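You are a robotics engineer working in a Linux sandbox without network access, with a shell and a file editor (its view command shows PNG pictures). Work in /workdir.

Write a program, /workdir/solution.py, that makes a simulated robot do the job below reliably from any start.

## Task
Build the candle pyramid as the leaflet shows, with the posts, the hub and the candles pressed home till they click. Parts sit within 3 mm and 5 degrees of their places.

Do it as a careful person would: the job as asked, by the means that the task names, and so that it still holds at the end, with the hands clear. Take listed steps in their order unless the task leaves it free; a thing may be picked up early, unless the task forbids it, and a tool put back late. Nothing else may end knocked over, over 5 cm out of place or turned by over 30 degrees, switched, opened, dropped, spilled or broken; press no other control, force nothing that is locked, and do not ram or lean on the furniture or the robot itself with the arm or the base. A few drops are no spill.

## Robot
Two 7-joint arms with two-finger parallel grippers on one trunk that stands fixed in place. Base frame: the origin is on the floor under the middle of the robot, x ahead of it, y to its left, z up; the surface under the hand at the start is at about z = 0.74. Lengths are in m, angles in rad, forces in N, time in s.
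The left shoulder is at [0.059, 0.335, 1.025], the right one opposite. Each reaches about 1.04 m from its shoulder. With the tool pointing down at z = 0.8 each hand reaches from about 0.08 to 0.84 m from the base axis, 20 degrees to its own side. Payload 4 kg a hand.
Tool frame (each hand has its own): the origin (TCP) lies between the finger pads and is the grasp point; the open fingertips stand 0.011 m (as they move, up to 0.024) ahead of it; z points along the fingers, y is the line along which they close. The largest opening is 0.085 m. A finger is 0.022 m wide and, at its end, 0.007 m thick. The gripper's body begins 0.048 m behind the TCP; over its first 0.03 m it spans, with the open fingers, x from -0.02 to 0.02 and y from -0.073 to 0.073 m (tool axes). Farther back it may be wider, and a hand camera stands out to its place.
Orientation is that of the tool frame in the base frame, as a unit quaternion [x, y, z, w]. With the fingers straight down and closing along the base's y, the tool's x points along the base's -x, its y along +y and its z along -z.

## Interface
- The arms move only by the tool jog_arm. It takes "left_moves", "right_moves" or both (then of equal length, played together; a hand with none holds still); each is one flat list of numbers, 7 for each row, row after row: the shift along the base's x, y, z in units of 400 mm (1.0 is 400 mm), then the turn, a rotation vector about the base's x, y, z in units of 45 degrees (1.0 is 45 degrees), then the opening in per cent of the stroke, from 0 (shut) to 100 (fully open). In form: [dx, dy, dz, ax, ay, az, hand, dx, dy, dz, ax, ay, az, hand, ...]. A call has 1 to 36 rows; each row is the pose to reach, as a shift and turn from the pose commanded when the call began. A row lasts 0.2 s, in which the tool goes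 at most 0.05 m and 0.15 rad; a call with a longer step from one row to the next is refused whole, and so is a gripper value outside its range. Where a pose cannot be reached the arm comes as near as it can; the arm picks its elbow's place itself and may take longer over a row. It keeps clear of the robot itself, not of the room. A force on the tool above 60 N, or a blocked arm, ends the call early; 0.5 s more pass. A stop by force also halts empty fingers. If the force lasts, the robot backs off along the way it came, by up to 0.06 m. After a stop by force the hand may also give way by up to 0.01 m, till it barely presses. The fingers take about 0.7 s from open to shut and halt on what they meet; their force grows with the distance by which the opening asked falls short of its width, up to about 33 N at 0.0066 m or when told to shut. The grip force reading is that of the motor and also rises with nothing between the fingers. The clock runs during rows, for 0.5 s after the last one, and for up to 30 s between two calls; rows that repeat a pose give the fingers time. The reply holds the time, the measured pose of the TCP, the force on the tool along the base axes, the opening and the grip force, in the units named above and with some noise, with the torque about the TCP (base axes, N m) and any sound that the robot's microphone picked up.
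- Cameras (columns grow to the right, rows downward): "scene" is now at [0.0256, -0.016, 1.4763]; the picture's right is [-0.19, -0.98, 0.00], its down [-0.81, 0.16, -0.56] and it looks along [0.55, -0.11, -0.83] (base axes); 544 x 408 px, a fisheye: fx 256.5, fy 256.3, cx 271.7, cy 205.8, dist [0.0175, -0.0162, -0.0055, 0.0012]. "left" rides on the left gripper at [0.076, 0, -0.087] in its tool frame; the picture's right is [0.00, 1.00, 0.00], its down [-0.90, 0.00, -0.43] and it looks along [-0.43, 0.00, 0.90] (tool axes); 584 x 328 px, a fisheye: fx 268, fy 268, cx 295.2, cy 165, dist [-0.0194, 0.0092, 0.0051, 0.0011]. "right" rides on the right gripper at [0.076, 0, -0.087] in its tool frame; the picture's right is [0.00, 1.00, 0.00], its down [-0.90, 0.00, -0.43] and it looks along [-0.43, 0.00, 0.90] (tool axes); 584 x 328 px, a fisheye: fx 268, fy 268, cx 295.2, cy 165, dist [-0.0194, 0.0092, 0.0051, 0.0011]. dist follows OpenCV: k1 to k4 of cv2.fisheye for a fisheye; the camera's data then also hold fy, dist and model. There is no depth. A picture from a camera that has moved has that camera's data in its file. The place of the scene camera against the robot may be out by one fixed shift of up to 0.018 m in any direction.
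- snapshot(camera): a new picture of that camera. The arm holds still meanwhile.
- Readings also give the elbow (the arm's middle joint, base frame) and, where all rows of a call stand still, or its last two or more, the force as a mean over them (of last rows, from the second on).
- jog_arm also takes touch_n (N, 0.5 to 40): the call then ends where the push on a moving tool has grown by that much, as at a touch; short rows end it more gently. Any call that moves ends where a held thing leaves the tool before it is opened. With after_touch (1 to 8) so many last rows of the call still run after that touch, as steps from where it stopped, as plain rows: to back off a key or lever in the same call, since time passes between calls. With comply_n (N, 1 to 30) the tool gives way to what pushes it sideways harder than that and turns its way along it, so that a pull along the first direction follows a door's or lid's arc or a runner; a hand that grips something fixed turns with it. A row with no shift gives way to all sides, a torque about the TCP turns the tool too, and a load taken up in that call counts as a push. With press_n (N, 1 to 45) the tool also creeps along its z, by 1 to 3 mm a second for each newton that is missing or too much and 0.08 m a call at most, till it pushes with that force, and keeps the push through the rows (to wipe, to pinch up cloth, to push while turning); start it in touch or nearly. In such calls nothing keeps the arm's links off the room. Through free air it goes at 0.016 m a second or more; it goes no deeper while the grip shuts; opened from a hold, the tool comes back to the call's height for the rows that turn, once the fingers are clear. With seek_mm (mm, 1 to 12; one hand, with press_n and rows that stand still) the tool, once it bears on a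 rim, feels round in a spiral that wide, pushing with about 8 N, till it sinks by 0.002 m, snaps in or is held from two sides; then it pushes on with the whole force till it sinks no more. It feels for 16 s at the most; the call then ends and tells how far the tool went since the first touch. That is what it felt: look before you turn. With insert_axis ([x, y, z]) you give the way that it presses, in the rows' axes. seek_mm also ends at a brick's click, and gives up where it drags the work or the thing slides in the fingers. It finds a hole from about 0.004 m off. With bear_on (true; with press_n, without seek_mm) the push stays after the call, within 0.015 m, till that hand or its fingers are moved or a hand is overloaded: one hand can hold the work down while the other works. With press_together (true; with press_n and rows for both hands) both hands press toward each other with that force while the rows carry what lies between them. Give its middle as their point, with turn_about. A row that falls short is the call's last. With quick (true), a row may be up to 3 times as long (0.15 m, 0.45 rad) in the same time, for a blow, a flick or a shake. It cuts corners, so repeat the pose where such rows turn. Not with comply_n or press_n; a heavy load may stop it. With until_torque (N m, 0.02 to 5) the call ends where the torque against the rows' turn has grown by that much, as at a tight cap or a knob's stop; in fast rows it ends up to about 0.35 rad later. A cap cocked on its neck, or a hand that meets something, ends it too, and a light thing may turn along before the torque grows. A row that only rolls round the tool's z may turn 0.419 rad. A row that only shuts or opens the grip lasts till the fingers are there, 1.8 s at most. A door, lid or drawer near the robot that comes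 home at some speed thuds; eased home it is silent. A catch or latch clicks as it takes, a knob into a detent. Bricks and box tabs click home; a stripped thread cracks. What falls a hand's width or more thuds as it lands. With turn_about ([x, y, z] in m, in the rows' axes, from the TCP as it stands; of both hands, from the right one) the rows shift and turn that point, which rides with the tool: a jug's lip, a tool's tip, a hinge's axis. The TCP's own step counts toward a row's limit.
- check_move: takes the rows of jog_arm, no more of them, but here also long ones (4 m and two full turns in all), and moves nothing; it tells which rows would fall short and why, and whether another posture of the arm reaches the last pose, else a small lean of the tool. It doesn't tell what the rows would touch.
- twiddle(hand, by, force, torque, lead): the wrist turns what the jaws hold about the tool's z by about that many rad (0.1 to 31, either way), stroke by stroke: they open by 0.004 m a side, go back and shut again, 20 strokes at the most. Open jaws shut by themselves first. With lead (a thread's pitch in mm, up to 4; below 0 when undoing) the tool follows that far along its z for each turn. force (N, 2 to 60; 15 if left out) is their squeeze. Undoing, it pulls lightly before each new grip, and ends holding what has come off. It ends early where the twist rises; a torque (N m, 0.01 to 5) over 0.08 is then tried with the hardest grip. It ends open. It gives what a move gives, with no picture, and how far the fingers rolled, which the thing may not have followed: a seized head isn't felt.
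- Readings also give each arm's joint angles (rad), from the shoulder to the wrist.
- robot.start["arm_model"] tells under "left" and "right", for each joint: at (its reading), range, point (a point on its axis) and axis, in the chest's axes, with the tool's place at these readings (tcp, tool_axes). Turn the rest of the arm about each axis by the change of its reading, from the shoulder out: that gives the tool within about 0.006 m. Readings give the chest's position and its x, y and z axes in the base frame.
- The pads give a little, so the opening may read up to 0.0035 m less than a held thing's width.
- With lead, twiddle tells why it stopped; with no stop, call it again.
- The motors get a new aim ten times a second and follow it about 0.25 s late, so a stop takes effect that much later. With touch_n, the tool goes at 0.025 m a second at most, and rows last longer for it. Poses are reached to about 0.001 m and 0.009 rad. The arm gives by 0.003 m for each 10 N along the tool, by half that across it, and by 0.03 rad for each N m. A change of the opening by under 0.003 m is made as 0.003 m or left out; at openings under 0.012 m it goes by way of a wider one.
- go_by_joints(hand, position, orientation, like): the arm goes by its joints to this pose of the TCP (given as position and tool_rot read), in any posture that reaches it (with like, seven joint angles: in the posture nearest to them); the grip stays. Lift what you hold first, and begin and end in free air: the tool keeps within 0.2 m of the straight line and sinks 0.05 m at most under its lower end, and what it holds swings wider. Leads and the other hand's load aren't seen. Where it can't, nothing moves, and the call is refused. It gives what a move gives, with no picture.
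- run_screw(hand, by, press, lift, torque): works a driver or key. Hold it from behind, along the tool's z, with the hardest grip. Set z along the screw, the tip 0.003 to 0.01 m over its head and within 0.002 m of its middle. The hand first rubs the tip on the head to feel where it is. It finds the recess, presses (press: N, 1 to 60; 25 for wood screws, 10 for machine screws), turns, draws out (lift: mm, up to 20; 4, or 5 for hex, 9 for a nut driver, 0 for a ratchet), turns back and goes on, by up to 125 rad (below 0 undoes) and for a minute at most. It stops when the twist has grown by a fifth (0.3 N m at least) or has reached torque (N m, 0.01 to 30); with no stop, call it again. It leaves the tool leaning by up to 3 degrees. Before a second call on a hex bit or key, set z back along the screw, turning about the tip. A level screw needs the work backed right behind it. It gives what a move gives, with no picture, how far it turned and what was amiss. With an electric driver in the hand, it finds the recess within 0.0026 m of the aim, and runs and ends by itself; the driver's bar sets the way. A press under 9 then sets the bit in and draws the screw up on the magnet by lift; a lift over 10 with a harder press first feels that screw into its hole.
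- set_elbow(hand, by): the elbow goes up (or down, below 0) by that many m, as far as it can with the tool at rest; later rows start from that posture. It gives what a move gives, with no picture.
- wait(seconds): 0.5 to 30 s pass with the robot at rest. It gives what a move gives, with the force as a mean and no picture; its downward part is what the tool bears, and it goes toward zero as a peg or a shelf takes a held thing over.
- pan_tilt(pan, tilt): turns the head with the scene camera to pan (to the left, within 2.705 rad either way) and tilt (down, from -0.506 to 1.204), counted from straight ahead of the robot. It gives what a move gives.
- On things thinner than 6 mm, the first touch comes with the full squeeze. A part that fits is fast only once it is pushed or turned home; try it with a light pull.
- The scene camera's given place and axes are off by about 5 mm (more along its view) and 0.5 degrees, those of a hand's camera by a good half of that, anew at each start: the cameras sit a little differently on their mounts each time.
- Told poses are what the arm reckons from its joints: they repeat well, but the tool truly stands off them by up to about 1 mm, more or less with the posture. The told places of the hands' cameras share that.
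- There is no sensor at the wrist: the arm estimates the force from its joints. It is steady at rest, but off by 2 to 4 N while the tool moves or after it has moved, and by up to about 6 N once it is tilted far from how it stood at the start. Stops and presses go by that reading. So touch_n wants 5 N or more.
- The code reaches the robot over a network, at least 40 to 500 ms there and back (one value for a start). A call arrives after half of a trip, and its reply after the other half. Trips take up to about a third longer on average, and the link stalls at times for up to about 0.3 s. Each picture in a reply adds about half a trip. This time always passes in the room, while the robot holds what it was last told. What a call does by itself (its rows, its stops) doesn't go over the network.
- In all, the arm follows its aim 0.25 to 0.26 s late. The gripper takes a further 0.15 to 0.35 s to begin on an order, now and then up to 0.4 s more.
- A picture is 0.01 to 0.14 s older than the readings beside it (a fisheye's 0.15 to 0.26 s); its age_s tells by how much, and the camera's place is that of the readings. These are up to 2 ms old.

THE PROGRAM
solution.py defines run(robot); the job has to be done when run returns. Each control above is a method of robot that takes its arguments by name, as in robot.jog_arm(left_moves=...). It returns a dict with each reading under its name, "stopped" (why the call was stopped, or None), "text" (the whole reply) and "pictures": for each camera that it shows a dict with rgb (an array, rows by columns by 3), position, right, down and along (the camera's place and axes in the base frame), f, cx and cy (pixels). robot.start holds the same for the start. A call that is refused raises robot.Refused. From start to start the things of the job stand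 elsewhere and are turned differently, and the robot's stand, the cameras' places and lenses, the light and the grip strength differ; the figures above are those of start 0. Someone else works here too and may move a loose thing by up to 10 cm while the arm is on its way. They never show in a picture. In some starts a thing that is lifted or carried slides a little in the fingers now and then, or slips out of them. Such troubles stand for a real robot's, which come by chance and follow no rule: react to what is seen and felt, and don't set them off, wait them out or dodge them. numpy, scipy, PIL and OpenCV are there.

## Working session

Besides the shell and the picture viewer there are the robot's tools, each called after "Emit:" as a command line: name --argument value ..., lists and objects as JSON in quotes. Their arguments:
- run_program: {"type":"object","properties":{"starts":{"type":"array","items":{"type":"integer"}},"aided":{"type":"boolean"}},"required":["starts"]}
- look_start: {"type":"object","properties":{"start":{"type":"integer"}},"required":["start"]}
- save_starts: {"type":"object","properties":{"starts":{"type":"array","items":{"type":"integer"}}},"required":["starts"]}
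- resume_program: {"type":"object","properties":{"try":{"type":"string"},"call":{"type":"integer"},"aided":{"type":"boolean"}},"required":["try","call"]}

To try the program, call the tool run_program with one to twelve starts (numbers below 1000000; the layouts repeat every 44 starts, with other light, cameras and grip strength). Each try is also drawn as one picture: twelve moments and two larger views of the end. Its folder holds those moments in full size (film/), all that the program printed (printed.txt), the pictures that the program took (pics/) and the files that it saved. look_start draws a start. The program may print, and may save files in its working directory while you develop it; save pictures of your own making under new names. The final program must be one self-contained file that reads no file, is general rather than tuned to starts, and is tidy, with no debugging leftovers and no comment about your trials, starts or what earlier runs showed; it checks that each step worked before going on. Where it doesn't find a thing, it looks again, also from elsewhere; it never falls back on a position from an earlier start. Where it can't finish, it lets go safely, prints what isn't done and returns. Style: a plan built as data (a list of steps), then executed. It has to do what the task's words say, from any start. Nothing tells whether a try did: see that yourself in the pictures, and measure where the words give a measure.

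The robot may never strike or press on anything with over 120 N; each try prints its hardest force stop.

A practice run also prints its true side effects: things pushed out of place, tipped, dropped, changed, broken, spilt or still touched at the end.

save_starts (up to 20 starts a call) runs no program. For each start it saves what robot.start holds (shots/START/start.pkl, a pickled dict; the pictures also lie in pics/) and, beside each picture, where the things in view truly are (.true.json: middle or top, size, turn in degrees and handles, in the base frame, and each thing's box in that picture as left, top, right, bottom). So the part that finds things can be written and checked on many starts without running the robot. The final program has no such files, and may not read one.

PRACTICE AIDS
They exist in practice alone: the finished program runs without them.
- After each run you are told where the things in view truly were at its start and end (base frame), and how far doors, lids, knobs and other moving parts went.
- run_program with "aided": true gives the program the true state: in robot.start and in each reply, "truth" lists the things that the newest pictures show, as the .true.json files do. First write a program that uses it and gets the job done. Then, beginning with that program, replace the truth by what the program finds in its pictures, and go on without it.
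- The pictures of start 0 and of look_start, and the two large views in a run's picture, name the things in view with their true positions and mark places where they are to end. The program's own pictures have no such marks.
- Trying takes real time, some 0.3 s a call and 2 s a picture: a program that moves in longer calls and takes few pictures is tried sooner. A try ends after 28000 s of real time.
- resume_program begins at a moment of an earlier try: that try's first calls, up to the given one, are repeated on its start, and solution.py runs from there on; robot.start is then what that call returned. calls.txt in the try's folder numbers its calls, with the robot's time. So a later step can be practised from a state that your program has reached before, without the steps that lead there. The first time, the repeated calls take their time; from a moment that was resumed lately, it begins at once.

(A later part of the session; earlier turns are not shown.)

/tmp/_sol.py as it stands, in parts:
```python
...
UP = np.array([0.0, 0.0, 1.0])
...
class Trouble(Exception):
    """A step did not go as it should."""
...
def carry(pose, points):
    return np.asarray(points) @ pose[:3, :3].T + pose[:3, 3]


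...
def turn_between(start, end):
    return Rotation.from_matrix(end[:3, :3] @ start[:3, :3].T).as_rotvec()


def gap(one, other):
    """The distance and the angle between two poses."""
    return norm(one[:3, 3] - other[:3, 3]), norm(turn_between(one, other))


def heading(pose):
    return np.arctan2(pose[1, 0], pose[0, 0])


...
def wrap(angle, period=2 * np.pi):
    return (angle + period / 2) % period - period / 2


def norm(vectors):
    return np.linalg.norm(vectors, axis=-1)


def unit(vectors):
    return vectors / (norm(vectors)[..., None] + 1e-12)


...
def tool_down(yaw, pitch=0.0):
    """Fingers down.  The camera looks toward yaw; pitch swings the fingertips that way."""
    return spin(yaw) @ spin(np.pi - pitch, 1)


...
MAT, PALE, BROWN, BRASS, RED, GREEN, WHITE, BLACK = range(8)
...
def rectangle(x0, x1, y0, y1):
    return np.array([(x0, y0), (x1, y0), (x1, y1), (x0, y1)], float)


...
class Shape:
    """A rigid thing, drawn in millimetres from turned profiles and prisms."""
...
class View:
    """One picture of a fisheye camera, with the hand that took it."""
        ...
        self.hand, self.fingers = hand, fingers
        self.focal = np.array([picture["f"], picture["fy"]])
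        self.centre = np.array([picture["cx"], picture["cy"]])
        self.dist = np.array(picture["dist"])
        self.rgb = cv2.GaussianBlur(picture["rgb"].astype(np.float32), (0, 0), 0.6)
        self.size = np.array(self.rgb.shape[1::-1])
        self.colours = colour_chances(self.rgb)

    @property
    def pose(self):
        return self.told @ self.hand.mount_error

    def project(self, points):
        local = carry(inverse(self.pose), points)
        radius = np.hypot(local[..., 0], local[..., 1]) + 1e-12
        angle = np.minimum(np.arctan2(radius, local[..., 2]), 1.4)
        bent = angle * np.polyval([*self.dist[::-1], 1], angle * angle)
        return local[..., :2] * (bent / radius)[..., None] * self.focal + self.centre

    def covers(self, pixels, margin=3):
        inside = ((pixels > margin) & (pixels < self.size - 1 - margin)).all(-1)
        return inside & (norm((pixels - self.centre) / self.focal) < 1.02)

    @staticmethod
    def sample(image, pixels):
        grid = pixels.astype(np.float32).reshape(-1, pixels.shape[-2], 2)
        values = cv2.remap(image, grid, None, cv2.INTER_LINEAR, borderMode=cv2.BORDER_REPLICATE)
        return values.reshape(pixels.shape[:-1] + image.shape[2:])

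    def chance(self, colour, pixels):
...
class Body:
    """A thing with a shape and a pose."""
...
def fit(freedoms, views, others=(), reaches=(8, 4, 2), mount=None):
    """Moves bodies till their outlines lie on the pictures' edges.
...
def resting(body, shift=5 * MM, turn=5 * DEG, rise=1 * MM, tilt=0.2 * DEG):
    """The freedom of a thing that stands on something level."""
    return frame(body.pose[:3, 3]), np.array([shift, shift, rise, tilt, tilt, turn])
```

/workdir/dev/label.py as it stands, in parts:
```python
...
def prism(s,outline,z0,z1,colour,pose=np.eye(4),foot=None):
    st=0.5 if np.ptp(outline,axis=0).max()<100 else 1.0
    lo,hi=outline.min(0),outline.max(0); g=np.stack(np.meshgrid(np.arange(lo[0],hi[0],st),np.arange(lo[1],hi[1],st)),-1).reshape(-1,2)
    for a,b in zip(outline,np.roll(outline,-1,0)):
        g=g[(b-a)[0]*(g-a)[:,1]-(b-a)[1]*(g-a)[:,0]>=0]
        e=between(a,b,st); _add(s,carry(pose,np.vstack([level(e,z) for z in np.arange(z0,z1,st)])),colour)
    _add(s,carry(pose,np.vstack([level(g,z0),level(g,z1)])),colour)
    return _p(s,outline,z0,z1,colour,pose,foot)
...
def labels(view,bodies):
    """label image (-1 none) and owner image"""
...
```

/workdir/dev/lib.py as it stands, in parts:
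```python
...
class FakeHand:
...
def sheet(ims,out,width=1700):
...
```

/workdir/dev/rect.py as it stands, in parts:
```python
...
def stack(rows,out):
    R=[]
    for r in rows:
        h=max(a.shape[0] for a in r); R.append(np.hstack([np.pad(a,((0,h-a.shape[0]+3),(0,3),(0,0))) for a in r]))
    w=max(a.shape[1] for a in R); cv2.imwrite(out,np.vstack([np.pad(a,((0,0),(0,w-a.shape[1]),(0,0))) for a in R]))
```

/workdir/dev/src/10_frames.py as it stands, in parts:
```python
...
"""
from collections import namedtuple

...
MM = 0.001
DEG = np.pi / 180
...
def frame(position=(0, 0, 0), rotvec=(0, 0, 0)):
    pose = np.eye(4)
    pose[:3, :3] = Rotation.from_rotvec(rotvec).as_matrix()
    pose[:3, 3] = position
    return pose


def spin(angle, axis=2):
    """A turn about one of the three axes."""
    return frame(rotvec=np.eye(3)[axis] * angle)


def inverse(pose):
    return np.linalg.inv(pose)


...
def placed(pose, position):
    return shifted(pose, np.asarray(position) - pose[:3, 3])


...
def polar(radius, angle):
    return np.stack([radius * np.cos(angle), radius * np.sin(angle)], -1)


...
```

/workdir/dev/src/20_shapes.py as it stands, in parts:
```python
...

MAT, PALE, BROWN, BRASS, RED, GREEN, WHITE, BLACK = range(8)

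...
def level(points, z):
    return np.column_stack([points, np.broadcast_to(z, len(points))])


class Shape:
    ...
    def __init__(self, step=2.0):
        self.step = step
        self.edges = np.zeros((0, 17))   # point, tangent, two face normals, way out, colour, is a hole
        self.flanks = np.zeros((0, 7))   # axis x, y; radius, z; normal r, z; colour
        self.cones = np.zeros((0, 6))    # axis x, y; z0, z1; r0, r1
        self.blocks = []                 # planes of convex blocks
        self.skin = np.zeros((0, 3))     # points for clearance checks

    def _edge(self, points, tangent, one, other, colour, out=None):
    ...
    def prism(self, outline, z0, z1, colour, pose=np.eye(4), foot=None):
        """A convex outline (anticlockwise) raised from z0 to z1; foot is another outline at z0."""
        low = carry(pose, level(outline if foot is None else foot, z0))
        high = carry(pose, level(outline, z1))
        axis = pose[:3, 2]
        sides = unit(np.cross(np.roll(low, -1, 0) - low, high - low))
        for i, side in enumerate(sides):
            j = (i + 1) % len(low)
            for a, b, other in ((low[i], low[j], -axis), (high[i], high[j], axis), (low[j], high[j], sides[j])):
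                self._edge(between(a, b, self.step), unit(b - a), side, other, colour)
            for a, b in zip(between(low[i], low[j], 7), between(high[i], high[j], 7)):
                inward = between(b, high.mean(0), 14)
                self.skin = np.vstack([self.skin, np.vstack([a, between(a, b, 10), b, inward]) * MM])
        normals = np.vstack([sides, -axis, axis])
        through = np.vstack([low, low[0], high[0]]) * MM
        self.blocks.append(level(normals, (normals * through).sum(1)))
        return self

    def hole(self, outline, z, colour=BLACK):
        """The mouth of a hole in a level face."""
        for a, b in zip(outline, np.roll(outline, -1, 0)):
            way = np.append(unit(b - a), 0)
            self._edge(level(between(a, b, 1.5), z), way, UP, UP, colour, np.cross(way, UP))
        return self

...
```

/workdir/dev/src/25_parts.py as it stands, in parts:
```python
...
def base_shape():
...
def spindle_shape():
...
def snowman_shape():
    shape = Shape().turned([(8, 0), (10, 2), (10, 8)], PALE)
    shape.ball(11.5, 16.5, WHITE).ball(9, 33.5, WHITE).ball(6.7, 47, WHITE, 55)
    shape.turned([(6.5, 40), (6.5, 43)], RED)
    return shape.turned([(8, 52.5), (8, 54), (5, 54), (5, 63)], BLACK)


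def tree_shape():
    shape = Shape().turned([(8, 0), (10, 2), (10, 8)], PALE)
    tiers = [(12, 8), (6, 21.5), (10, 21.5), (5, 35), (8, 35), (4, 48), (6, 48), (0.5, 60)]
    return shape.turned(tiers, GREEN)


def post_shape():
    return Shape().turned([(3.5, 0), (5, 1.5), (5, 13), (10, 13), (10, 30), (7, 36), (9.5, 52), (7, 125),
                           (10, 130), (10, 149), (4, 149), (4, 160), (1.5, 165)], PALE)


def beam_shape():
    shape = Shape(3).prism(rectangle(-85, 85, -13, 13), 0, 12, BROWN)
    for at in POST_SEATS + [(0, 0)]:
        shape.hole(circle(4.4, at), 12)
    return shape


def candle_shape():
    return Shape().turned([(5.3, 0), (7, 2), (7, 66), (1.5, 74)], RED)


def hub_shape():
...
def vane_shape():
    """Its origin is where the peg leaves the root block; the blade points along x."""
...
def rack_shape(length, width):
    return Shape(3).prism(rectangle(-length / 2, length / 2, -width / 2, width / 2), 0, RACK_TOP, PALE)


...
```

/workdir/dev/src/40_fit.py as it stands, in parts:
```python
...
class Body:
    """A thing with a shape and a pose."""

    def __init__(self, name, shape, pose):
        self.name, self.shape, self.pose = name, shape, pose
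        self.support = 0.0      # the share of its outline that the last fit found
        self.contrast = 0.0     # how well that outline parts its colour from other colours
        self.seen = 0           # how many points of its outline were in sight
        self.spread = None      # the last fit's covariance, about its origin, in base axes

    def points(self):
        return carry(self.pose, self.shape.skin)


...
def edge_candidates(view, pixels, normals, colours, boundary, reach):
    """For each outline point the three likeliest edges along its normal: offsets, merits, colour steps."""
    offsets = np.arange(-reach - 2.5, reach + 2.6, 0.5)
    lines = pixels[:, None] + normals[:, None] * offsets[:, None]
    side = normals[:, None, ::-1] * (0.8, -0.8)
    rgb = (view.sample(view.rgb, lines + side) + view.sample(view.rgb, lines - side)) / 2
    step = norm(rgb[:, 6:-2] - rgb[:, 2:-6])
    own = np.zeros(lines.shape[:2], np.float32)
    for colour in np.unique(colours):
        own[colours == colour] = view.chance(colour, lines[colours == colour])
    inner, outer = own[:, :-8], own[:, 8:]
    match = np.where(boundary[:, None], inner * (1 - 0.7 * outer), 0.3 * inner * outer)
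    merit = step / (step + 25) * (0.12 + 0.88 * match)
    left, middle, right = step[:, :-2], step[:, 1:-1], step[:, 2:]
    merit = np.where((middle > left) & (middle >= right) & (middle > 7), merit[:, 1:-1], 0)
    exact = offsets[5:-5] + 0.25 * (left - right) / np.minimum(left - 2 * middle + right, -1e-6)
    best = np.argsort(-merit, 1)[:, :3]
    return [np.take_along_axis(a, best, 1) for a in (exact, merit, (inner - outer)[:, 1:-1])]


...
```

View /workdir/v/a.png

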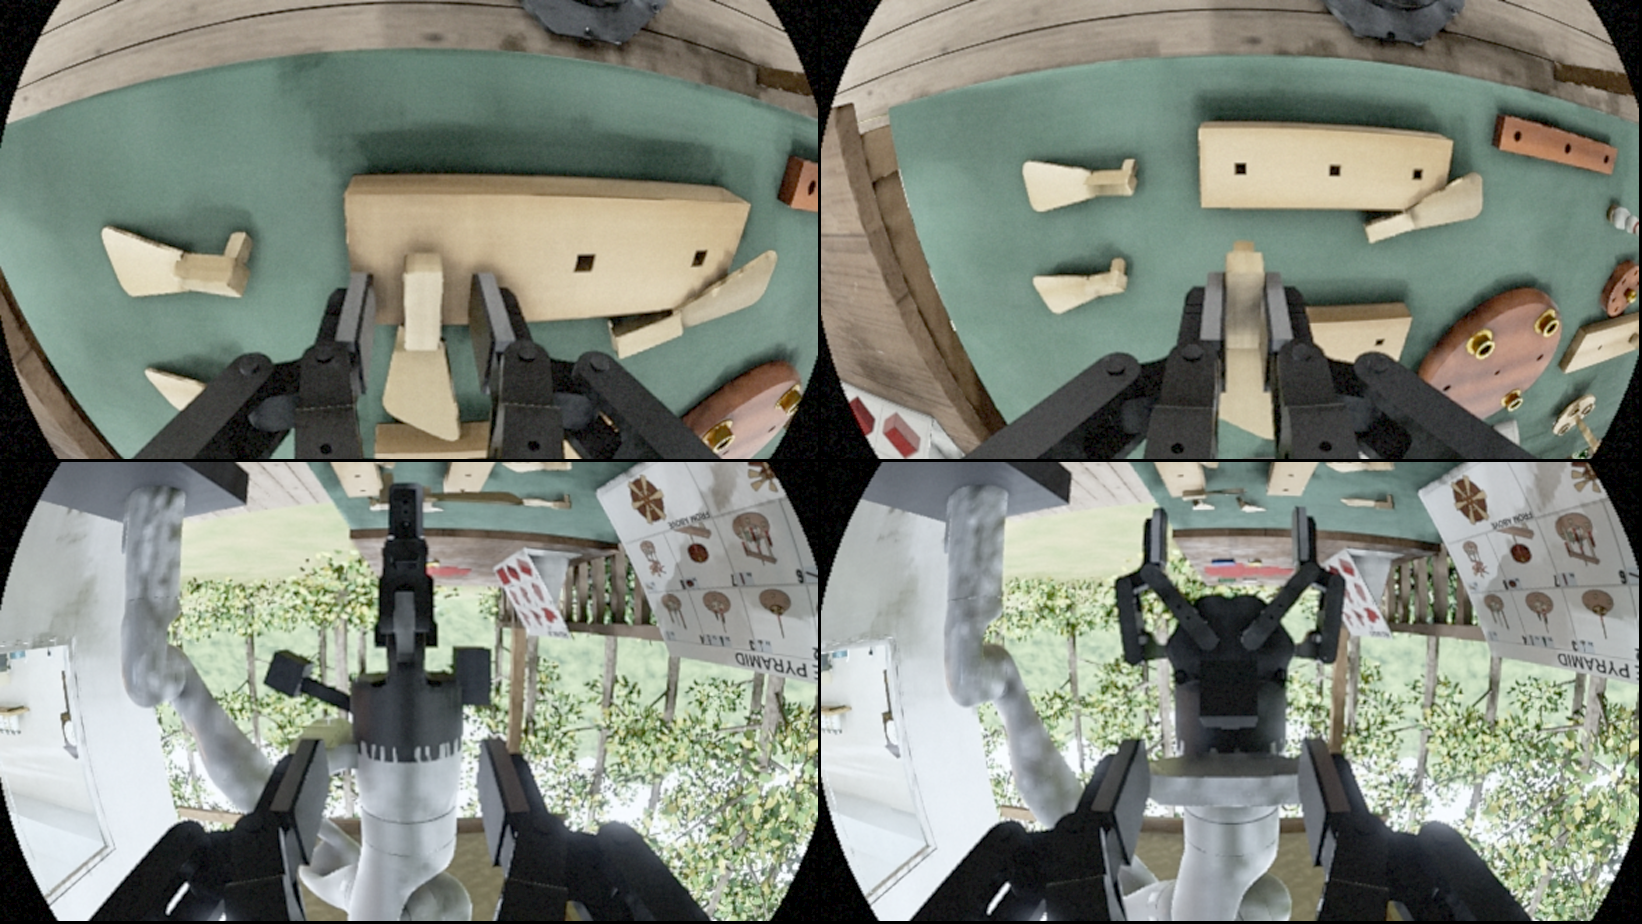

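```bash
cd /workdir/dev; cat > src/27_gripper.py <<'E'
# ---------------------------------------------------------------- the gripper, in its tool frame

FULL_OPENING = 0.085
TIP_CLOSED = 24 * MM


@lru_cache(maxsize=None)
def finger_shape(opening_mm):
    """Both fingers and the palm."""
    gap_side = opening_mm / 2
    tip = np.sqrt(57.15 ** 2 - (gap_side - 4.9) ** 2) - 33
    pad = np.array([(0, 0), (0, -38), (14, -38), (14, -9), (7.5, 0)]) + (gap_side, tip)
    links = np.array([(gap_side + 1, tip - 37), (6, -75), (72, -88), (gap_side + 36, tip - 44)])
    across = frame(rotvec=np.ones(3) * 120 * DEG / np.sqrt(3))
    shape = Shape(50)
    for side in (across, spin(np.pi) @ across):
        shape.prism(pad, -11, 11, BLACK, side).prism(links, -19, 19, BLACK, side)
    return shape.prism(np.array([(-22, -48), (-40, -70), (-40, -90), (40, -90), (40, -70), (22, -48)]),
                       -20, 20, BLACK, across)


@lru_cache(maxsize=None)
def wrist_shape():
    """What lies behind the palm: housing, cameras and wrist."""
    octagon = polar(1.08, (np.arange(8) + 0.5) * 45 * DEG)
    shape = Shape(50).prism(octagon * 39, -150, -80, BLACK).prism(octagon * 50, -360, -150, BLACK)
    shape.prism(rectangle(30, 100, -17, 17), -122, -80, BLACK)
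    shape.prism(rectangle(-60, -30, -24, 24), -128, -86, BLACK)
    return shape.prism(rectangle(-75, 75, -48, 48), -186, -148, BLACK)


E
sed -i 's/^from collections import namedtuple/from collections import namedtuple\nfrom functools import lru_cache/' src/10_frames.py
cat > data0.py <<'E'
from label import *
SH=dict(base=base_shape(),spindle=spindle_shape(),snowman=snowman_shape(),tree=tree_shape(),post=post_shape(),beam=beam_shape(),candle=candle_shape(),hub=hub_shape(),vane=vane_shape())
KIND={'pyramid base':'base','stage spindle':'spindle','snowman':'snowman','fir tree':'tree','cross beam':'beam','wooden vane':'vane','turned post':'post','vane hub':'hub','red candle':'candle'}
def truth_body(t):
    k=KIND[t['name']]; c=np.array(t['centre'])
    if k=='vane':
        if 28<t['tilt']<36: P=spin(t['yaw']*DEG)@spin(10.7*DEG,1)@spin(-31.6*DEG,0)
        elif t['tilt']<4: P=spin(t['yaw']*DEG)
        else: return None
        return Body(k,SH[k],placed(P,c-P[:3,:3]@np.array([42,0,2])*MM))
    return Body(k,SH[k],frame((c[0],c[1],t['foot_top_z'][0]),(0,0,t['yaw']*DEG)))
def start_truth(n):
    T={}
    for f in glob.glob(f'../shots/{n}/pics/*.true.json'):
        for t in json.load(open(f))['things']: T[(t['name'],tuple(t['centre']))]=t
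    return list(T.values())
def mount_of(s,side):
    m=s['arm_model'][side]; R=np.array(s['chest axes']).T@np.array(m['tool_axes']).T
    T=frame(s[side+'_position'],Rotation.from_matrix(R).as_rotvec()); return T,inverse(T)@View(s['pictures'][side]).told
E
cat > t13.py <<'E'
from data0 import *
np.set_printoptions(precision=3)
for n in range(8):
    s=pickle.load(open(f'../shots/{n}/start.pkl','rb'))
    print(n,*[np.r_[mount_of(s,k)[1][:3,3]*1000,Rotation.from_matrix(mount_of(s,k)[1][:3,:3]).as_rotvec()] for k in ('left','right')],s['chest position'],s['arm_model']['left']['point'][1])
L7=pickle.load(open('../runs/007_start0/log.pkl','rb')); HR=FakeHand(np.load('calR.npy'))
s=pickle.load(open(f'../shots/0/start.pkl','rb')); M=mount_of(s,'right')[1]
ims=[]
for i,w in ((15,34),(17,12),(13,85)):
    v=View(L7[i],HR); f=Body('f',finger_shape(w),v.told@inverse(M)); lab,_=labels(v,[f])
    a=(255*(v.rgb[...,::-1]/255)**0.6).astype(np.uint8).copy(); m=cv2.morphologyEx((lab>=0).astype(np.uint8),cv2.MORPH_CLOSE,np.ones((5,5))); a[cv2.morphologyEx(m,cv2.MORPH_GRADIENT,np.ones((2,2)))>0]=(255,0,255); ims.append(a)
sheet(ims,'../v/a.png',1800)
E
python3 t13.py
```

```text
0 [ 75.595  -0.528 -85.517  -0.35   -0.349   1.541] [ 74.626   0.183 -87.078  -0.35   -0.349   1.541] [0.0001, -0.0003, 1.0247] [0.0587, 0.3352, 0.0]
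1 [ 75.225  -0.477 -85.277  -0.348  -0.349   1.542] [ 74.795   0.176 -87.39   -0.347  -0.35    1.542] [0.0, 0.0, 1.0248] [0.0615, 0.3351, 0.0]
2 [ 75.239  -0.363 -85.253  -0.348  -0.35    1.541] [ 74.374  -0.075 -87.322  -0.348  -0.35    1.541] [0.0, -0.0001, 1.0249] [0.0629, 0.3346, 0.0]
3 [ 75.535  -0.688 -85.47   -0.345  -0.35    1.542] [ 74.813  -0.045 -87.075  -0.346  -0.35    1.542] [0.0, 0.0001, 1.0248] [0.0636, 0.326, 0.0]
4 [ 75.291  -0.564 -85.308  -0.349  -0.349   1.543] [ 74.765   0.084 -87.33   -0.349  -0.349   1.543] [0.0002, -0.0001, 1.0247] [0.0626, 0.3347, 0.0]
5 [ 75.317  -0.345 -85.485  -0.348  -0.348   1.544] [ 74.926   0.016 -87.478  -0.348  -0.348   1.544] [-0.0001, -0.0, 1.0248] [0.0596, 0.3354, 0.0]
6 [ 75.26   -0.513 -85.811  -0.35   -0.349   1.542] [ 74.7    -0.249 -87.3    -0.35   -0.349   1.542] [-0.0001, -0.0, 1.0248] [0.0625, 0.3348, 0.0]
7 [ 75.37   -0.443 -85.304  -0.35   -0.348   1.543] [ 74.813   0.064 -87.275  -0.35   -0.348   1.543] [0.0002, 0.0, 1.0249] [0.0587, 0.3352, 0.0]
```

View /workdir/v/a.png

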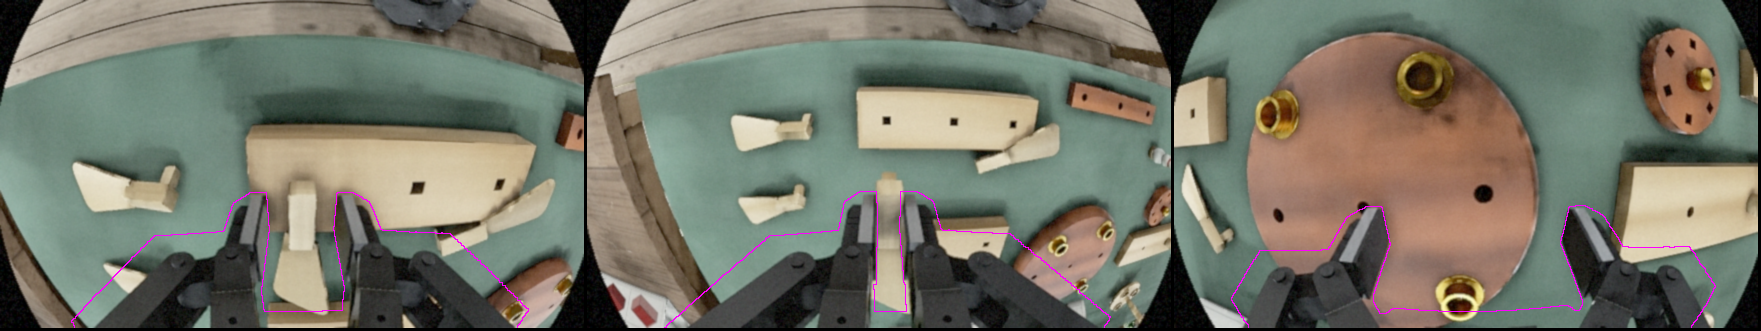

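```bash
cd /workdir/dev; cat > src/29_colours.py <<'E'
# ---------------------------------------------------------------- colours

# Each row: colour, weight, then mean and deviation of warmth, greenness and lightness against the mat.
COLOUR_TABLE = np.array([
#TABLE
])
TINT_LOW, TINT_STEP, TINT_CELLS = np.array([-1.0, -1.6, -3.0]), np.array([0.04, 0.025, 0.2]), (90, 100, 24)


def tints(rgb):
    """Warmth, greenness and lightness of each pixel, counted from those of the mat."""
    red, green, blue = np.log(rgb + 6).transpose(2, 0, 1)
    tint = np.stack([red - blue, green - (red + blue) / 2, (red + green + blue) / 3], -1)
    some = tint[::4, ::4].reshape(-1, 3)
    mat = some[(np.abs(some - (-0.2, 0.2, 4.6)) < (0.22, 0.09, 0.8)).all(1)]
    return tint - (np.median(mat, 0) if len(mat) > 50 else (-0.2, 0.2, 4.6))


@lru_cache(maxsize=None)
def colour_lookup():
    cells = np.indices(TINT_CELLS).reshape(3, -1).T * TINT_STEP + TINT_LOW
    density = np.zeros((8, len(cells)))
    for colour, weight, *numbers in COLOUR_TABLE:
        mean, deviation = np.reshape(numbers, (2, 3))
        density[int(colour)] += weight / deviation.prod() * (1 + norm((cells - mean) / deviation) ** 2 / 8) ** -5.5
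    return (255 * density / (density.sum(0) + 0.01)).astype(np.uint8)


def colour_chances(rgb):
    """For each colour a picture of how likely the pixels are to have it, from 0 to 255."""
    cells = np.rint((tints(rgb) - TINT_LOW) / TINT_STEP).astype(int)
    return np.take(colour_lookup(), np.ravel_multi_index(cells.transpose(2, 0, 1), TINT_CELLS, mode="clip"), 1)


E
cp src/29_colours.py colours.tmpl
sed -i 's/^#TABLE/(0,1,0,0,0,1,1,1)/' src/29_colours.py
cat > gmm.py <<'E'
from data0 import *
def em(X,k,rng):
    mu=X[rng.choice(len(X),k,replace=False)]; sd=np.tile(X.std(0),(k,1)); w=np.ones(k)/k
    for it in range(60):
        d=(((X[:,None]-mu)/sd)**2).sum(2); p=w/sd.prod(1)*(1+d/8)**-5.5; r=p/(p.sum(1,keepdims=True)+1e-300); u=r*11/(8+d)
        mu=(u.T@X)/u.sum(0)[:,None]; sd=np.sqrt(np.einsum('nk,nkd->kd',u,(X[:,None]-mu)**2)/r.sum(0)[:,None]+np.array([.03,.015,.12])**2); w=r.mean(0)
    return np.log(p.sum(1)+1e-300).mean(),w,mu,sd
def train(D,ks=(3,4,3,4,2,3,2,3),prior=(3,1.5,1,.5,.5,.4,.5,.6)):
    rng=np.random.default_rng(0); rows=[]; names='MAT PALE BROWN BRASS RED GREEN WHITE BLACK'.split()
    for c in range(8):
        X=np.vstack(D[c]); print(names[c],len(X)); X=X[rng.choice(len(X),min(len(X),12000),replace=False)]
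        _,w,mu,sd=max((em(X,ks[c],rng) for _ in range(3)),key=lambda x:x[0])
        for a,m,s in zip(w,mu,sd): rows.append(f"    ({names[c]}, {a*prior[c]:.2f}, "+', '.join(f'{x:.2f}' for x in m)+', '+', '.join(f'{x:.3f}' if x<.1 else f'{x:.2f}' for x in s)+'),')
    print('\n'.join(rows)); open('src/29_colours.py','w').write(open('colours.tmpl').read().replace('#TABLE','\n'.join(rows)))
def harvest(D,v,bodies,n=250,rng=np.random.default_rng(1)):
    lab,own=labels(v,bodies); T=tints(v.rgb)
    Y,X=np.mgrid[:v.size[1],:v.size[0]]; inside=v.covers(np.stack([X,Y],-1).astype(float))
    for c in range(1,8):
        m=cv2.erode(cv2.morphologyEx((lab==c).astype(np.uint8),cv2.MORPH_CLOSE,np.ones((3,3))),np.ones((3,3)))>0
        if c==BLACK: m&=T[...,2]<-0.1; m&=np.abs(T[...,1]+0.2)<0.1
        x=T[m&inside]
        if len(x): D[c].append(x[rng.choice(len(x),min(n,len(x)),replace=False)])
    from cam0 import Cam
    c=Cam(v.pic); g=c.onz(np.stack([X,Y],-1)[::2,::2],0.74)
    m=(g[...,0]>0.35)&(g[...,0]<0.68)&(np.abs(g[...,1])<0.5)&(cv2.dilate((lab>=0).astype(np.uint8),np.ones((7,7)))==0)[::2,::2]&inside[::2,::2]
    x=T[::2,::2][m]; x=x[(x[:,0]<0.25)&(x[:,1]>-0.1)]
    if len(x): D[0].append(x[rng.choice(len(x),min(n,len(x)),replace=False)])
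E
cat > t14.py <<'E'
from gmm import *
D=[[] for _ in range(8)]
def V(p,H,f): v=View(p,H,f); v.pic=p; return v
for n in range(20):
    s=pickle.load(open(f'../shots/{n}/start.pkl','rb')); B=[b for b in map(truth_body,start_truth(n)) if b]
    for side in ('left','right'):
        T,M=mount_of(s,side); f=Body('f',finger_shape(85),T); v=V(s['pictures'][side],FakeHand(),f)
        fit({b:resting(b,shift=.5*MM,turn=1*DEG,rise=.3*MM) for b in B},[v],reaches=(5,3,2),mount=np.array([3*MM]*3+[.3*DEG]*3))
        harvest(D,v,B+[f])
HR=FakeHand(np.load('calR.npy')); HL=FakeHand(np.array([5,1,-1.4,0,0,0])*1e-3)
L=pickle.load(open('../runs/006_start0/log.pkl','rb')); s=pickle.load(open(f'../shots/0/start.pkl','rb')); B=[b for b in map(truth_body,start_truth(0)) if b]
B+=[Body('r',rack_shape(170,51),frame((.382,-.3396,.74),(0,0,90*DEG))),Body('r',rack_shape(250,70),frame((.609,.177,.74),(0,0,90*DEG)))]
for i,w in [(i,85) for i in range(0,21,2)]+[(21,20),(29,14),(35,17),(41,17),(47,17),(53,8),(46,40),(52,40)]:
    p=L[i]; v=V(p,HR if p['hand']=='right' else HL,None); v.fingers=Body('f',finger_shape(w),v.told@inverse(mount_of(s,p['hand'])[1])); harvest(D,v,B+[v.fingers])
train(D)
E
time python3 t14.py
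cat > t15.py <<'E'
from lib import *
PAL=np.array([(60,90,50),(150,210,240),(30,60,130),(0,255,255),(0,0,255),(0,255,0),(255,255,255),(120,0,60)],float)
def seg(v): return np.einsum('chw,ck->hwk',v.colours/255.,PAL).astype(np.uint8)
if __name__=='__main__':
    ims=[]
    for n in (1,2,5,7):
        s=pickle.load(open(f'../shots/{n}/start.pkl','rb')); t=time.time(); v=View(s['pictures']['left']); print(time.time()-t); ims+=[v.rgb[...,::-1].astype(np.uint8)[:260,40:480],seg(v)[:260,40:480]]
    sheet(ims,'../v/a.png',1800)
E
python3 t15.py
```

```text
MAT 14750
PALE 14750
BROWN 14000
BRASS 13750
RED 6419
GREEN 11180
WHITE 5733
BLACK 14750
    (MAT, 2.85, 0.00, 0.00, -0.03, 0.035, 0.021, 0.22),
    (MAT, 0.02, 0.17, -0.01, -0.89, 0.055, 0.048, 0.66),
    (MAT, 0.13, -0.00, 0.05, -1.00, 0.050, 0.034, 0.34),
    (PALE, 0.47, 0.60, -0.13, 0.38, 0.078, 0.022, 0.26),
    (PALE, 0.29, 0.80, -0.10, -0.08, 0.097, 0.025, 0.27),
    (PALE, 0.68, 0.46, -0.15, 0.73, 0.071, 0.020, 0.20),
    (PALE, 0.07, 0.74, -0.05, -0.87, 0.35, 0.045, 0.50),
    (BROWN, 0.06, 1.04, -0.28, -1.34, 0.45, 0.13, 0.51),
    (BROWN, 0.82, 0.90, -0.31, 0.05, 0.13, 0.024, 0.21),
    (BROWN, 0.11, 1.20, -0.29, -0.68, 0.14, 0.036, 0.39),
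    (BRASS, 0.12, 1.42, 0.12, -0.29, 0.15, 0.061, 0.34),
    (BRASS, 0.15, 2.01, 0.24, -0.96, 0.26, 0.11, 0.35),
    (BRASS, 0.13, 1.00, 0.02, 0.22, 0.17, 0.053, 0.32),
    (BRASS, 0.10, 1.68, -0.19, -1.54, 0.42, 0.20, 0.41),
    (RED, 0.20, 1.04, -0.35, -0.32, 0.32, 0.16, 0.47),
    (RED, 0.30, 1.81, -0.79, -0.98, 0.25, 0.15, 0.36),
    (GREEN, 0.11, -0.12, 0.52, -1.02, 0.072, 0.065, 0.28),
    (GREEN, 0.03, 0.19, 0.17, -0.58, 0.17, 0.13, 0.50),
    (GREEN, 0.25, -0.07, 0.37, -0.53, 0.051, 0.072, 0.26),
    (WHITE, 0.06, 0.34, -0.20, -0.10, 0.14, 0.083, 0.30),
    (WHITE, 0.44, 0.19, -0.19, 0.56, 0.041, 0.023, 0.24),
    (BLACK, 0.13, 0.19, -0.19, -2.00, 0.11, 0.050, 0.30),
    (BLACK, 0.41, 0.15, -0.20, -1.14, 0.078, 0.038, 0.34),
    (BLACK, 0.06, 0.42, -0.18, -0.67, 0.36, 0.039, 0.46),
0.1331615447998047
0.011092185974121094
0.011181116104125977
0.010324954986572266
real	0m31.007s
user	0m38.827s
sys	0m1.788s
```

View /workdir/v/a.png

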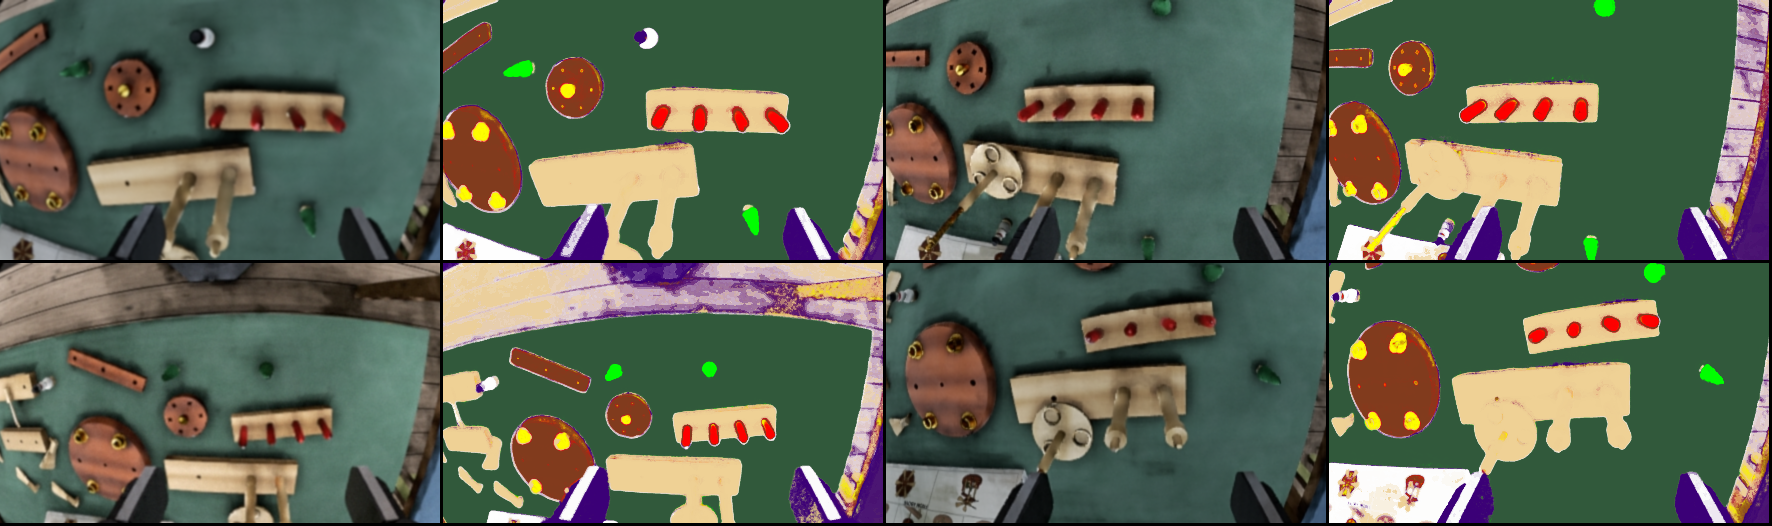

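```bash
cd /workdir/dev; python3 - <<'E'
import re
p='src/20_shapes.py'; s=open(p).read()
s=s.replace("MAT, PALE, BROWN, BRASS, RED, GREEN, WHITE, BLACK = range(8)","MAT, PALE, BROWN, BRASS, RED, GREEN, WHITE, BLACK, HOLE = range(9)")
s=s.replace("def hole(self, outline, z, colour=BLACK)","def hole(self, outline, z, colour=HOLE)")
s=s.replace("""        self.skin = np.zeros((0, 3))     # points for clearance checks
""","""        self.corners = np.zeros((0, 3))  # their corners
        self.skin = np.zeros((0, 3))     # points for clearance checks
""")
s=s.replace("""        self.blocks.append(level(normals, (normals * through).sum(1)))
""","""        self.blocks.append(level(normals, (normals * through).sum(1)))
        self.corners = np.vstack([self.corners, low * MM, high * MM])
        self.skin = np.vstack([self.skin, low * MM, high * MM])
""")
open(p,'w').write(s)
p='src/40_fit.py'; s=open(p).read()
s=s.replace('''    """A thing with a shape and a pose."""

    def __init__(self, name, shape, pose):
        self.name, self.shape, self.pose = name, shape, pose
''','''    """A thing with a shape and a pose; it may ride on a hand or on another body."""

    def __init__(self, name, shape, pose):
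        self.name, self.shape = name, shape
        self.carrier, self.local = None, pose
''')
s=s.replace('''    def points(self):
        return carry''','''    @property
    def pose(self):
        return self.local if self.carrier is None else self.carrier.pose @ self.local

    @pose.setter
    def pose(self, pose):
        self.local = pose if self.carrier is None else inverse(self.carrier.pose) @ pose

    def ride_on(self, carrier):
        pose, self.carrier = self.pose, carrier
        self.pose = pose

    def points(self):
        return carry''')
s=s.replace('''    own = np.zeros(lines.shape[:2], np.float32)
    for colour in np.unique(colours):
''','''    light = rgb.sum(2)
    own = (1.5 - 1.7 * light / (light.max(1, keepdims=True) + 1)).clip(0, 1)
    for colour in np.unique(colours[colours != HOLE]):
''')
open(p,'w').write(s)
E
cat > src/50_hand.py <<'E'
# ---------------------------------------------------------------- arms

UPPER_ARM, FOREARM, WRIST_TO_TCP, FULL_REACH = 0.42, 0.314, 0.3095, 0.715
CAMERA_IN_TOOL = frame((0.075, 0, -0.086), (-0.349, -0.349, 1.542))


def line(start, end, step=0.04, turn_step=0.12, winding=0):
    """Poses from start to end; the tool's heading makes so many extra full turns on the way."""
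    def split(pose):
        tilt = np.cross(-UP, pose[:3, 2])
        tilt = unit(tilt) * np.arctan2(norm(tilt), -pose[2, 2])
        return tilt, heading(frame(rotvec=-tilt) @ pose @ spin(np.pi, 1))
    (tilt0, yaw0), (tilt1, yaw1) = split(start), split(end)
    shift, yaw = end[:3, 3] - start[:3, 3], wrap(yaw1 - yaw0) + 2 * np.pi * winding
    count = int(np.ceil(max(norm(shift) / step, (abs(yaw) + norm(tilt1 - tilt0)) / turn_step, 1)))
    return [frame(start[:3, 3] + shift * t, tilt0 + (tilt1 - tilt0) * t) @ tool_down(yaw0 + yaw * t)
            for t in np.arange(1, count + 1) / count]


class Hand:
    """One arm with its gripper and its camera."""

    def __init__(self, robot, side):
        self.robot, self.side = robot, side
        self.sign = 1 if side == "left" else -1
        self.shoulder = np.add(robot.start["chest position"], (0.059, 0.335 * self.sign, 0))
        self.mount_error = np.eye(4)
        self.grip = FULL_OPENING
        self.load = None
        self.read(robot.start)

    def read(self, reply):
        def mine(name):
            return np.array(reply[f"{self.side}_{name}"])
        self.pose = frame(mine("position"), Rotation.from_quat(mine("tool_rot")).as_rotvec())
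        self.opening, self.force = float(mine("opening")), mine("ft_force")
        self.joints, self.elbow = mine("joint angles"), mine("elbow")
        return reply

    def rows(self, poses):
        return [float(number) for pose in poses
                for number in (*(pose[:3, 3] - self.pose[:3, 3]) / 0.4, *turn_between(self.pose, pose) / (45 * DEG),
                               np.clip(100 * self.grip / FULL_OPENING, 0, 100))]

    def play(self, poses, **options):
        return self.read(self.robot.jog_arm(**{f"{self.side}_moves": self.rows(poses)}, **options))

    def follow(self, poses, **options):
        """Goes through the poses and comes to rest at the last."""
        poses = list(poses) + [poses[-1]] * 2
        while poses:
            some, poses = poses[:24], poses[24:]
            stopped = self.play(some, **options)["stopped"]
            distance, angle = gap(self.pose, some[-1])
            if stopped or distance > 6 * MM or angle > 2.5 * DEG:
                raise Trouble(f"the {self.side} hand did not get there ({stopped or 'out of reach'})")

    def glide(self, pose, step=0.02, **options):
        self.follow(line(self.pose, pose, step), **options)

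    def set_grip(self, opening):
        self.grip = opening
        self.play([self.pose] * 2)

    def look(self):
        picture = self.robot.snapshot(camera=self.side)["pictures"][self.side]
        return View(picture, self, Body("fingers", finger_shape(round(self.opening / MM)), self.pose))

    def posture(self, pose):
        """With the elbow up: the arm's stretch, the elbow, the wrist's bend and its roll (0 to a full turn)."""
        wrist = carry(pose, (0, 0, -WRIST_TO_TCP))
        stretch, way = norm(wrist - self.shoulder), unit(wrist - self.shoulder)
        cosine = np.clip((UPPER_ARM ** 2 + stretch ** 2 - FOREARM ** 2) / (2 * UPPER_ARM * stretch), -1, 1)
        elbow = self.shoulder + UPPER_ARM * (cosine * way + np.sqrt(1 - cosine ** 2) * unit(UP - way * way[2]))
        x, y, z = unit(wrist - elbow) @ pose[:3, :3]
        return stretch, elbow, np.arccos(z), np.arctan2(-y, -x) % (2 * np.pi)

    def strain(self, pose):
        """How near a pose is to the arm's limits; 1 or more is out of reach."""
        stretch, _, bend, roll = self.posture(pose)
        ahead = carry(pose, (0, 0, -WRIST_TO_TCP))[0] - self.shoulder[0]
        margins = ((FULL_REACH - stretch) / 0.08, (stretch - 0.31) / 0.06, (ahead - 0.05) / 0.1,
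                   (1.98 - bend) / 0.25, (bend - 0.3) / 0.3, (min(roll, 2 * np.pi - roll) - 0.4) / 0.5)
        return max(1 - min(margins), 0)

    def can_follow(self, poses):
        """Whether the arm reaches the poses without winding its wrist to the stop."""
        last_roll = np.pi - self.sign * self.joints[6] * self.sign * self.sign if False else self.roll
        for pose in poses:
            stretch, _, bend, roll = self.posture(pose)
            roll = last_roll + wrap(roll - last_roll)
            wound = abs(roll - np.pi) > max(np.pi - 0.3, abs(last_roll - np.pi) + 0.05)
            if wound or not 0.29 < stretch < FULL_REACH + 0.008 or not 0.22 < bend < 2.02:
                return False
            last_roll = roll
        return 0 < last_roll < 2 * np.pi


E
python3 - <<'E'
import pickle,numpy as np,sys
sys.path.insert(0,'/workdir/dev')
from lib import *
class R: pass
for n in range(20):
    r=R(); r.start=pickle.load(open(f'/workdir/shots/{n}/start.pkl','rb')); o=[]
    for side in ('left','right'):
        h=Hand(r,side); st,el,b,ro=h.posture(h.pose)
        o+=[h.pose[:3,3],round(heading(h.pose)/DEG),h.joints,'roll',round(ro/DEG),round((np.pi-h.sign*h.joints[6])/DEG),'dz',round((h.elbow-el)[2],3)]
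    print(n,*o)
E
```

```text
0 [0.48 0.25 1.04] -180 [-0.24  0.37 -0.62  1.48  0.22  1.36  2.74] roll 12 23 dz -0.006 [ 0.51 -0.19  1.04] -180 [-0.21  0.54 -0.88  1.36  0.41  1.43  2.48] roll 342 322 dz -0.023
1 [0.49 0.41 0.99] 180 [ 0.29  0.41  0.69  1.63 -0.27  1.2  -2.68] roll 350 334 dz -0.008 [ 0.53 -0.13  1.01] 180 [ 0.1   0.57 -0.54  1.28  0.29  1.37  2.51] roll 336 324 dz -0.008
2 [0.54 0.38 1.  ] 180 [ 0.56  0.67  1.21  1.44 -0.62  1.45 -2.49] roll 354 323 dz -0.051 [ 0.54 -0.08  1.01] 180 [ 0.25  0.62 -0.42  1.18  0.24  1.39  2.49] roll 332 323 dz -0.005
3 [0.47 0.27 1.08] 180 [ 2.4  -0.77  1.4   1.49  0.77  1.75  2.25] roll 8 51 dz -0.101 [ 0.53 -0.12  1.  ] 180 [ 0.09  0.6  -0.59  1.29  0.33  1.34  2.47] roll 335 321 dz -0.012
4 [0.51 0.36 1.02] 180 [ 0.51  0.46  0.89  1.5  -0.36  1.36 -2.74] roll 357 337 dz -0.016 [ 0.37 -0.03  1.04] 180 [ 0.68  0.32 -0.11  1.51  0.04  1.31  2.35] roll 316 315 dz 0.002
5 [0.43 0.17 1.08] 180 [-0.08  0.27 -0.64  1.49  0.16  1.44  2.58] roll 24 32 dz -0.003 [ 0.5  -0.22  1.04] 180 [-0.39  0.57 -1.09  1.41  0.5   1.46  2.45] roll 345 320 dz -0.035
6 [0.48 0.44 1.06] 180 [ 0.48  0.47  1.17  1.48 -0.43  1.48 -2.45] roll 346 320 dz -0.027 [ 0.37 -0.03  1.04] 180 [ 0.68  0.32 -0.11  1.51  0.04  1.32  2.35] roll 316 315 dz 0.002
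7 [0.51 0.19 1.02] 180 [-0.24  0.56 -0.9   1.4   0.44  1.39  2.47] roll 18 38 dz -0.025 [ 0.48 -0.25  1.07] 180 [-0.51  0.53 -1.17  1.41  0.48  1.51  2.5 ] roll 348 323 dz -0.035
8 [0.5  0.22 1.  ] -180 [-0.32  0.55 -0.93  1.52  0.45  1.3   2.48] roll 15 38 dz -0.027 [ 0.44 -0.14  1.06] 180 [-0.04  0.34 -0.7   1.48  0.22  1.4   2.47] roll 333 322 dz -0.007
9 [0.53 0.34 1.01] 180 [-0.62  0.6  -1.03  1.43  0.52  1.4   2.72] roll 359 24 dz -0.036 [ 0.45 -0.09  1.05] 180 [ 0.27  0.39 -0.4   1.4   0.15  1.38  2.47] roll 328 321 dz -0.002
10 [0.51 0.33 1.06] 180 [ 0.71  0.48  1.13  1.42 -0.43  1.51 -2.73] roll 1 337 dz -0.025 [ 0.51 -0.18  0.99] 180 [-0.16  0.58 -0.82  1.44  0.43  1.31  2.45] roll 341 321 dz -0.023
11 [0.51 0.36 1.03] 180 [ 0.39  0.41  0.68  1.48 -0.26  1.34 -2.83] roll 357 342 dz -0.007 [ 0.52 -0.14  1.02] 180 [-0.02  0.57 -0.7   1.29  0.36  1.4   2.48] roll 338 322 dz -0.015
12 [0.47 0.26 1.03] 180 [-0.53  0.47 -1.04  1.56  0.41  1.35  2.59] roll 10 32 dz -0.025 [ 0.51 -0.19  0.99] 180 [-0.23  0.58 -0.89  1.46  0.46  1.32  2.44] roll 342 320 dz -0.026
13 [0.46 0.42 1.06] 180 [ 0.58  0.4   1.18  1.54 -0.37  1.45 -2.53] roll 348 325 dz -0.02 [ 0.37 -0.05  1.08] -180 [ 0.59  0.28 -0.19  1.45  0.05  1.43  2.36] roll 318 315 dz 0.001
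14 [0.49 0.24 1.02] 180 [-0.14  0.37 -0.49  1.54  0.18  1.27  2.77] roll 12 21 dz -0.003 [ 0.49 -0.24  1.02] 180 [-0.46  0.53 -1.04  1.53  0.46  1.35  2.51] roll 348 324 dz -0.029
15 [0.5  0.38 1.07] -180 [ 0.56  0.44  1.05  1.43 -0.38  1.49 -2.66] roll 355 333 dz -0.02 [ 0.44 -0.13  1.07] 180 [-0.01  0.37 -0.71  1.43  0.24  1.43  2.44] roll 332 320 dz -0.007
16 [0.47 0.41 1.03] 180 [ 0.59  0.45  1.18  1.6  -0.42  1.37 -2.51] roll 350 324 dz -0.026 [ 0.53 -0.1   1.02] 180 [ 0.15  0.61 -0.56  1.18  0.31  1.44  2.46] roll 334 321 dz -0.01
17 [0.57 0.39 0.99] 180 [ 0.33  0.59  0.77  1.34 -0.41  1.36 -2.7 ] roll 354 335 dz -0.017 [ 0.53 -0.12  0.99] -180 [ 0.07  0.6  -0.6   1.32  0.34  1.32  2.47] roll 336 321 dz -0.013
18 [0.52 0.16 1.  ] -180 [-0.01  0.53 -0.59  1.4   0.3   1.3   2.54] roll 21 34 dz -0.011 [ 0.49 -0.23  1.01] 180 [-0.45  0.58 -1.12  1.52  0.53  1.37  2.44] roll 347 320 dz -0.039
19 [0.43 0.16 1.09] -180 [-0.07  0.29 -0.66  1.45  0.18  1.46  2.55] roll 25 34 dz -0.004 [ 0.5  -0.22  1.06] 180 [-0.41  0.55 -1.11  1.4   0.49  1.49  2.47] roll 346 321 dz -0.035
```

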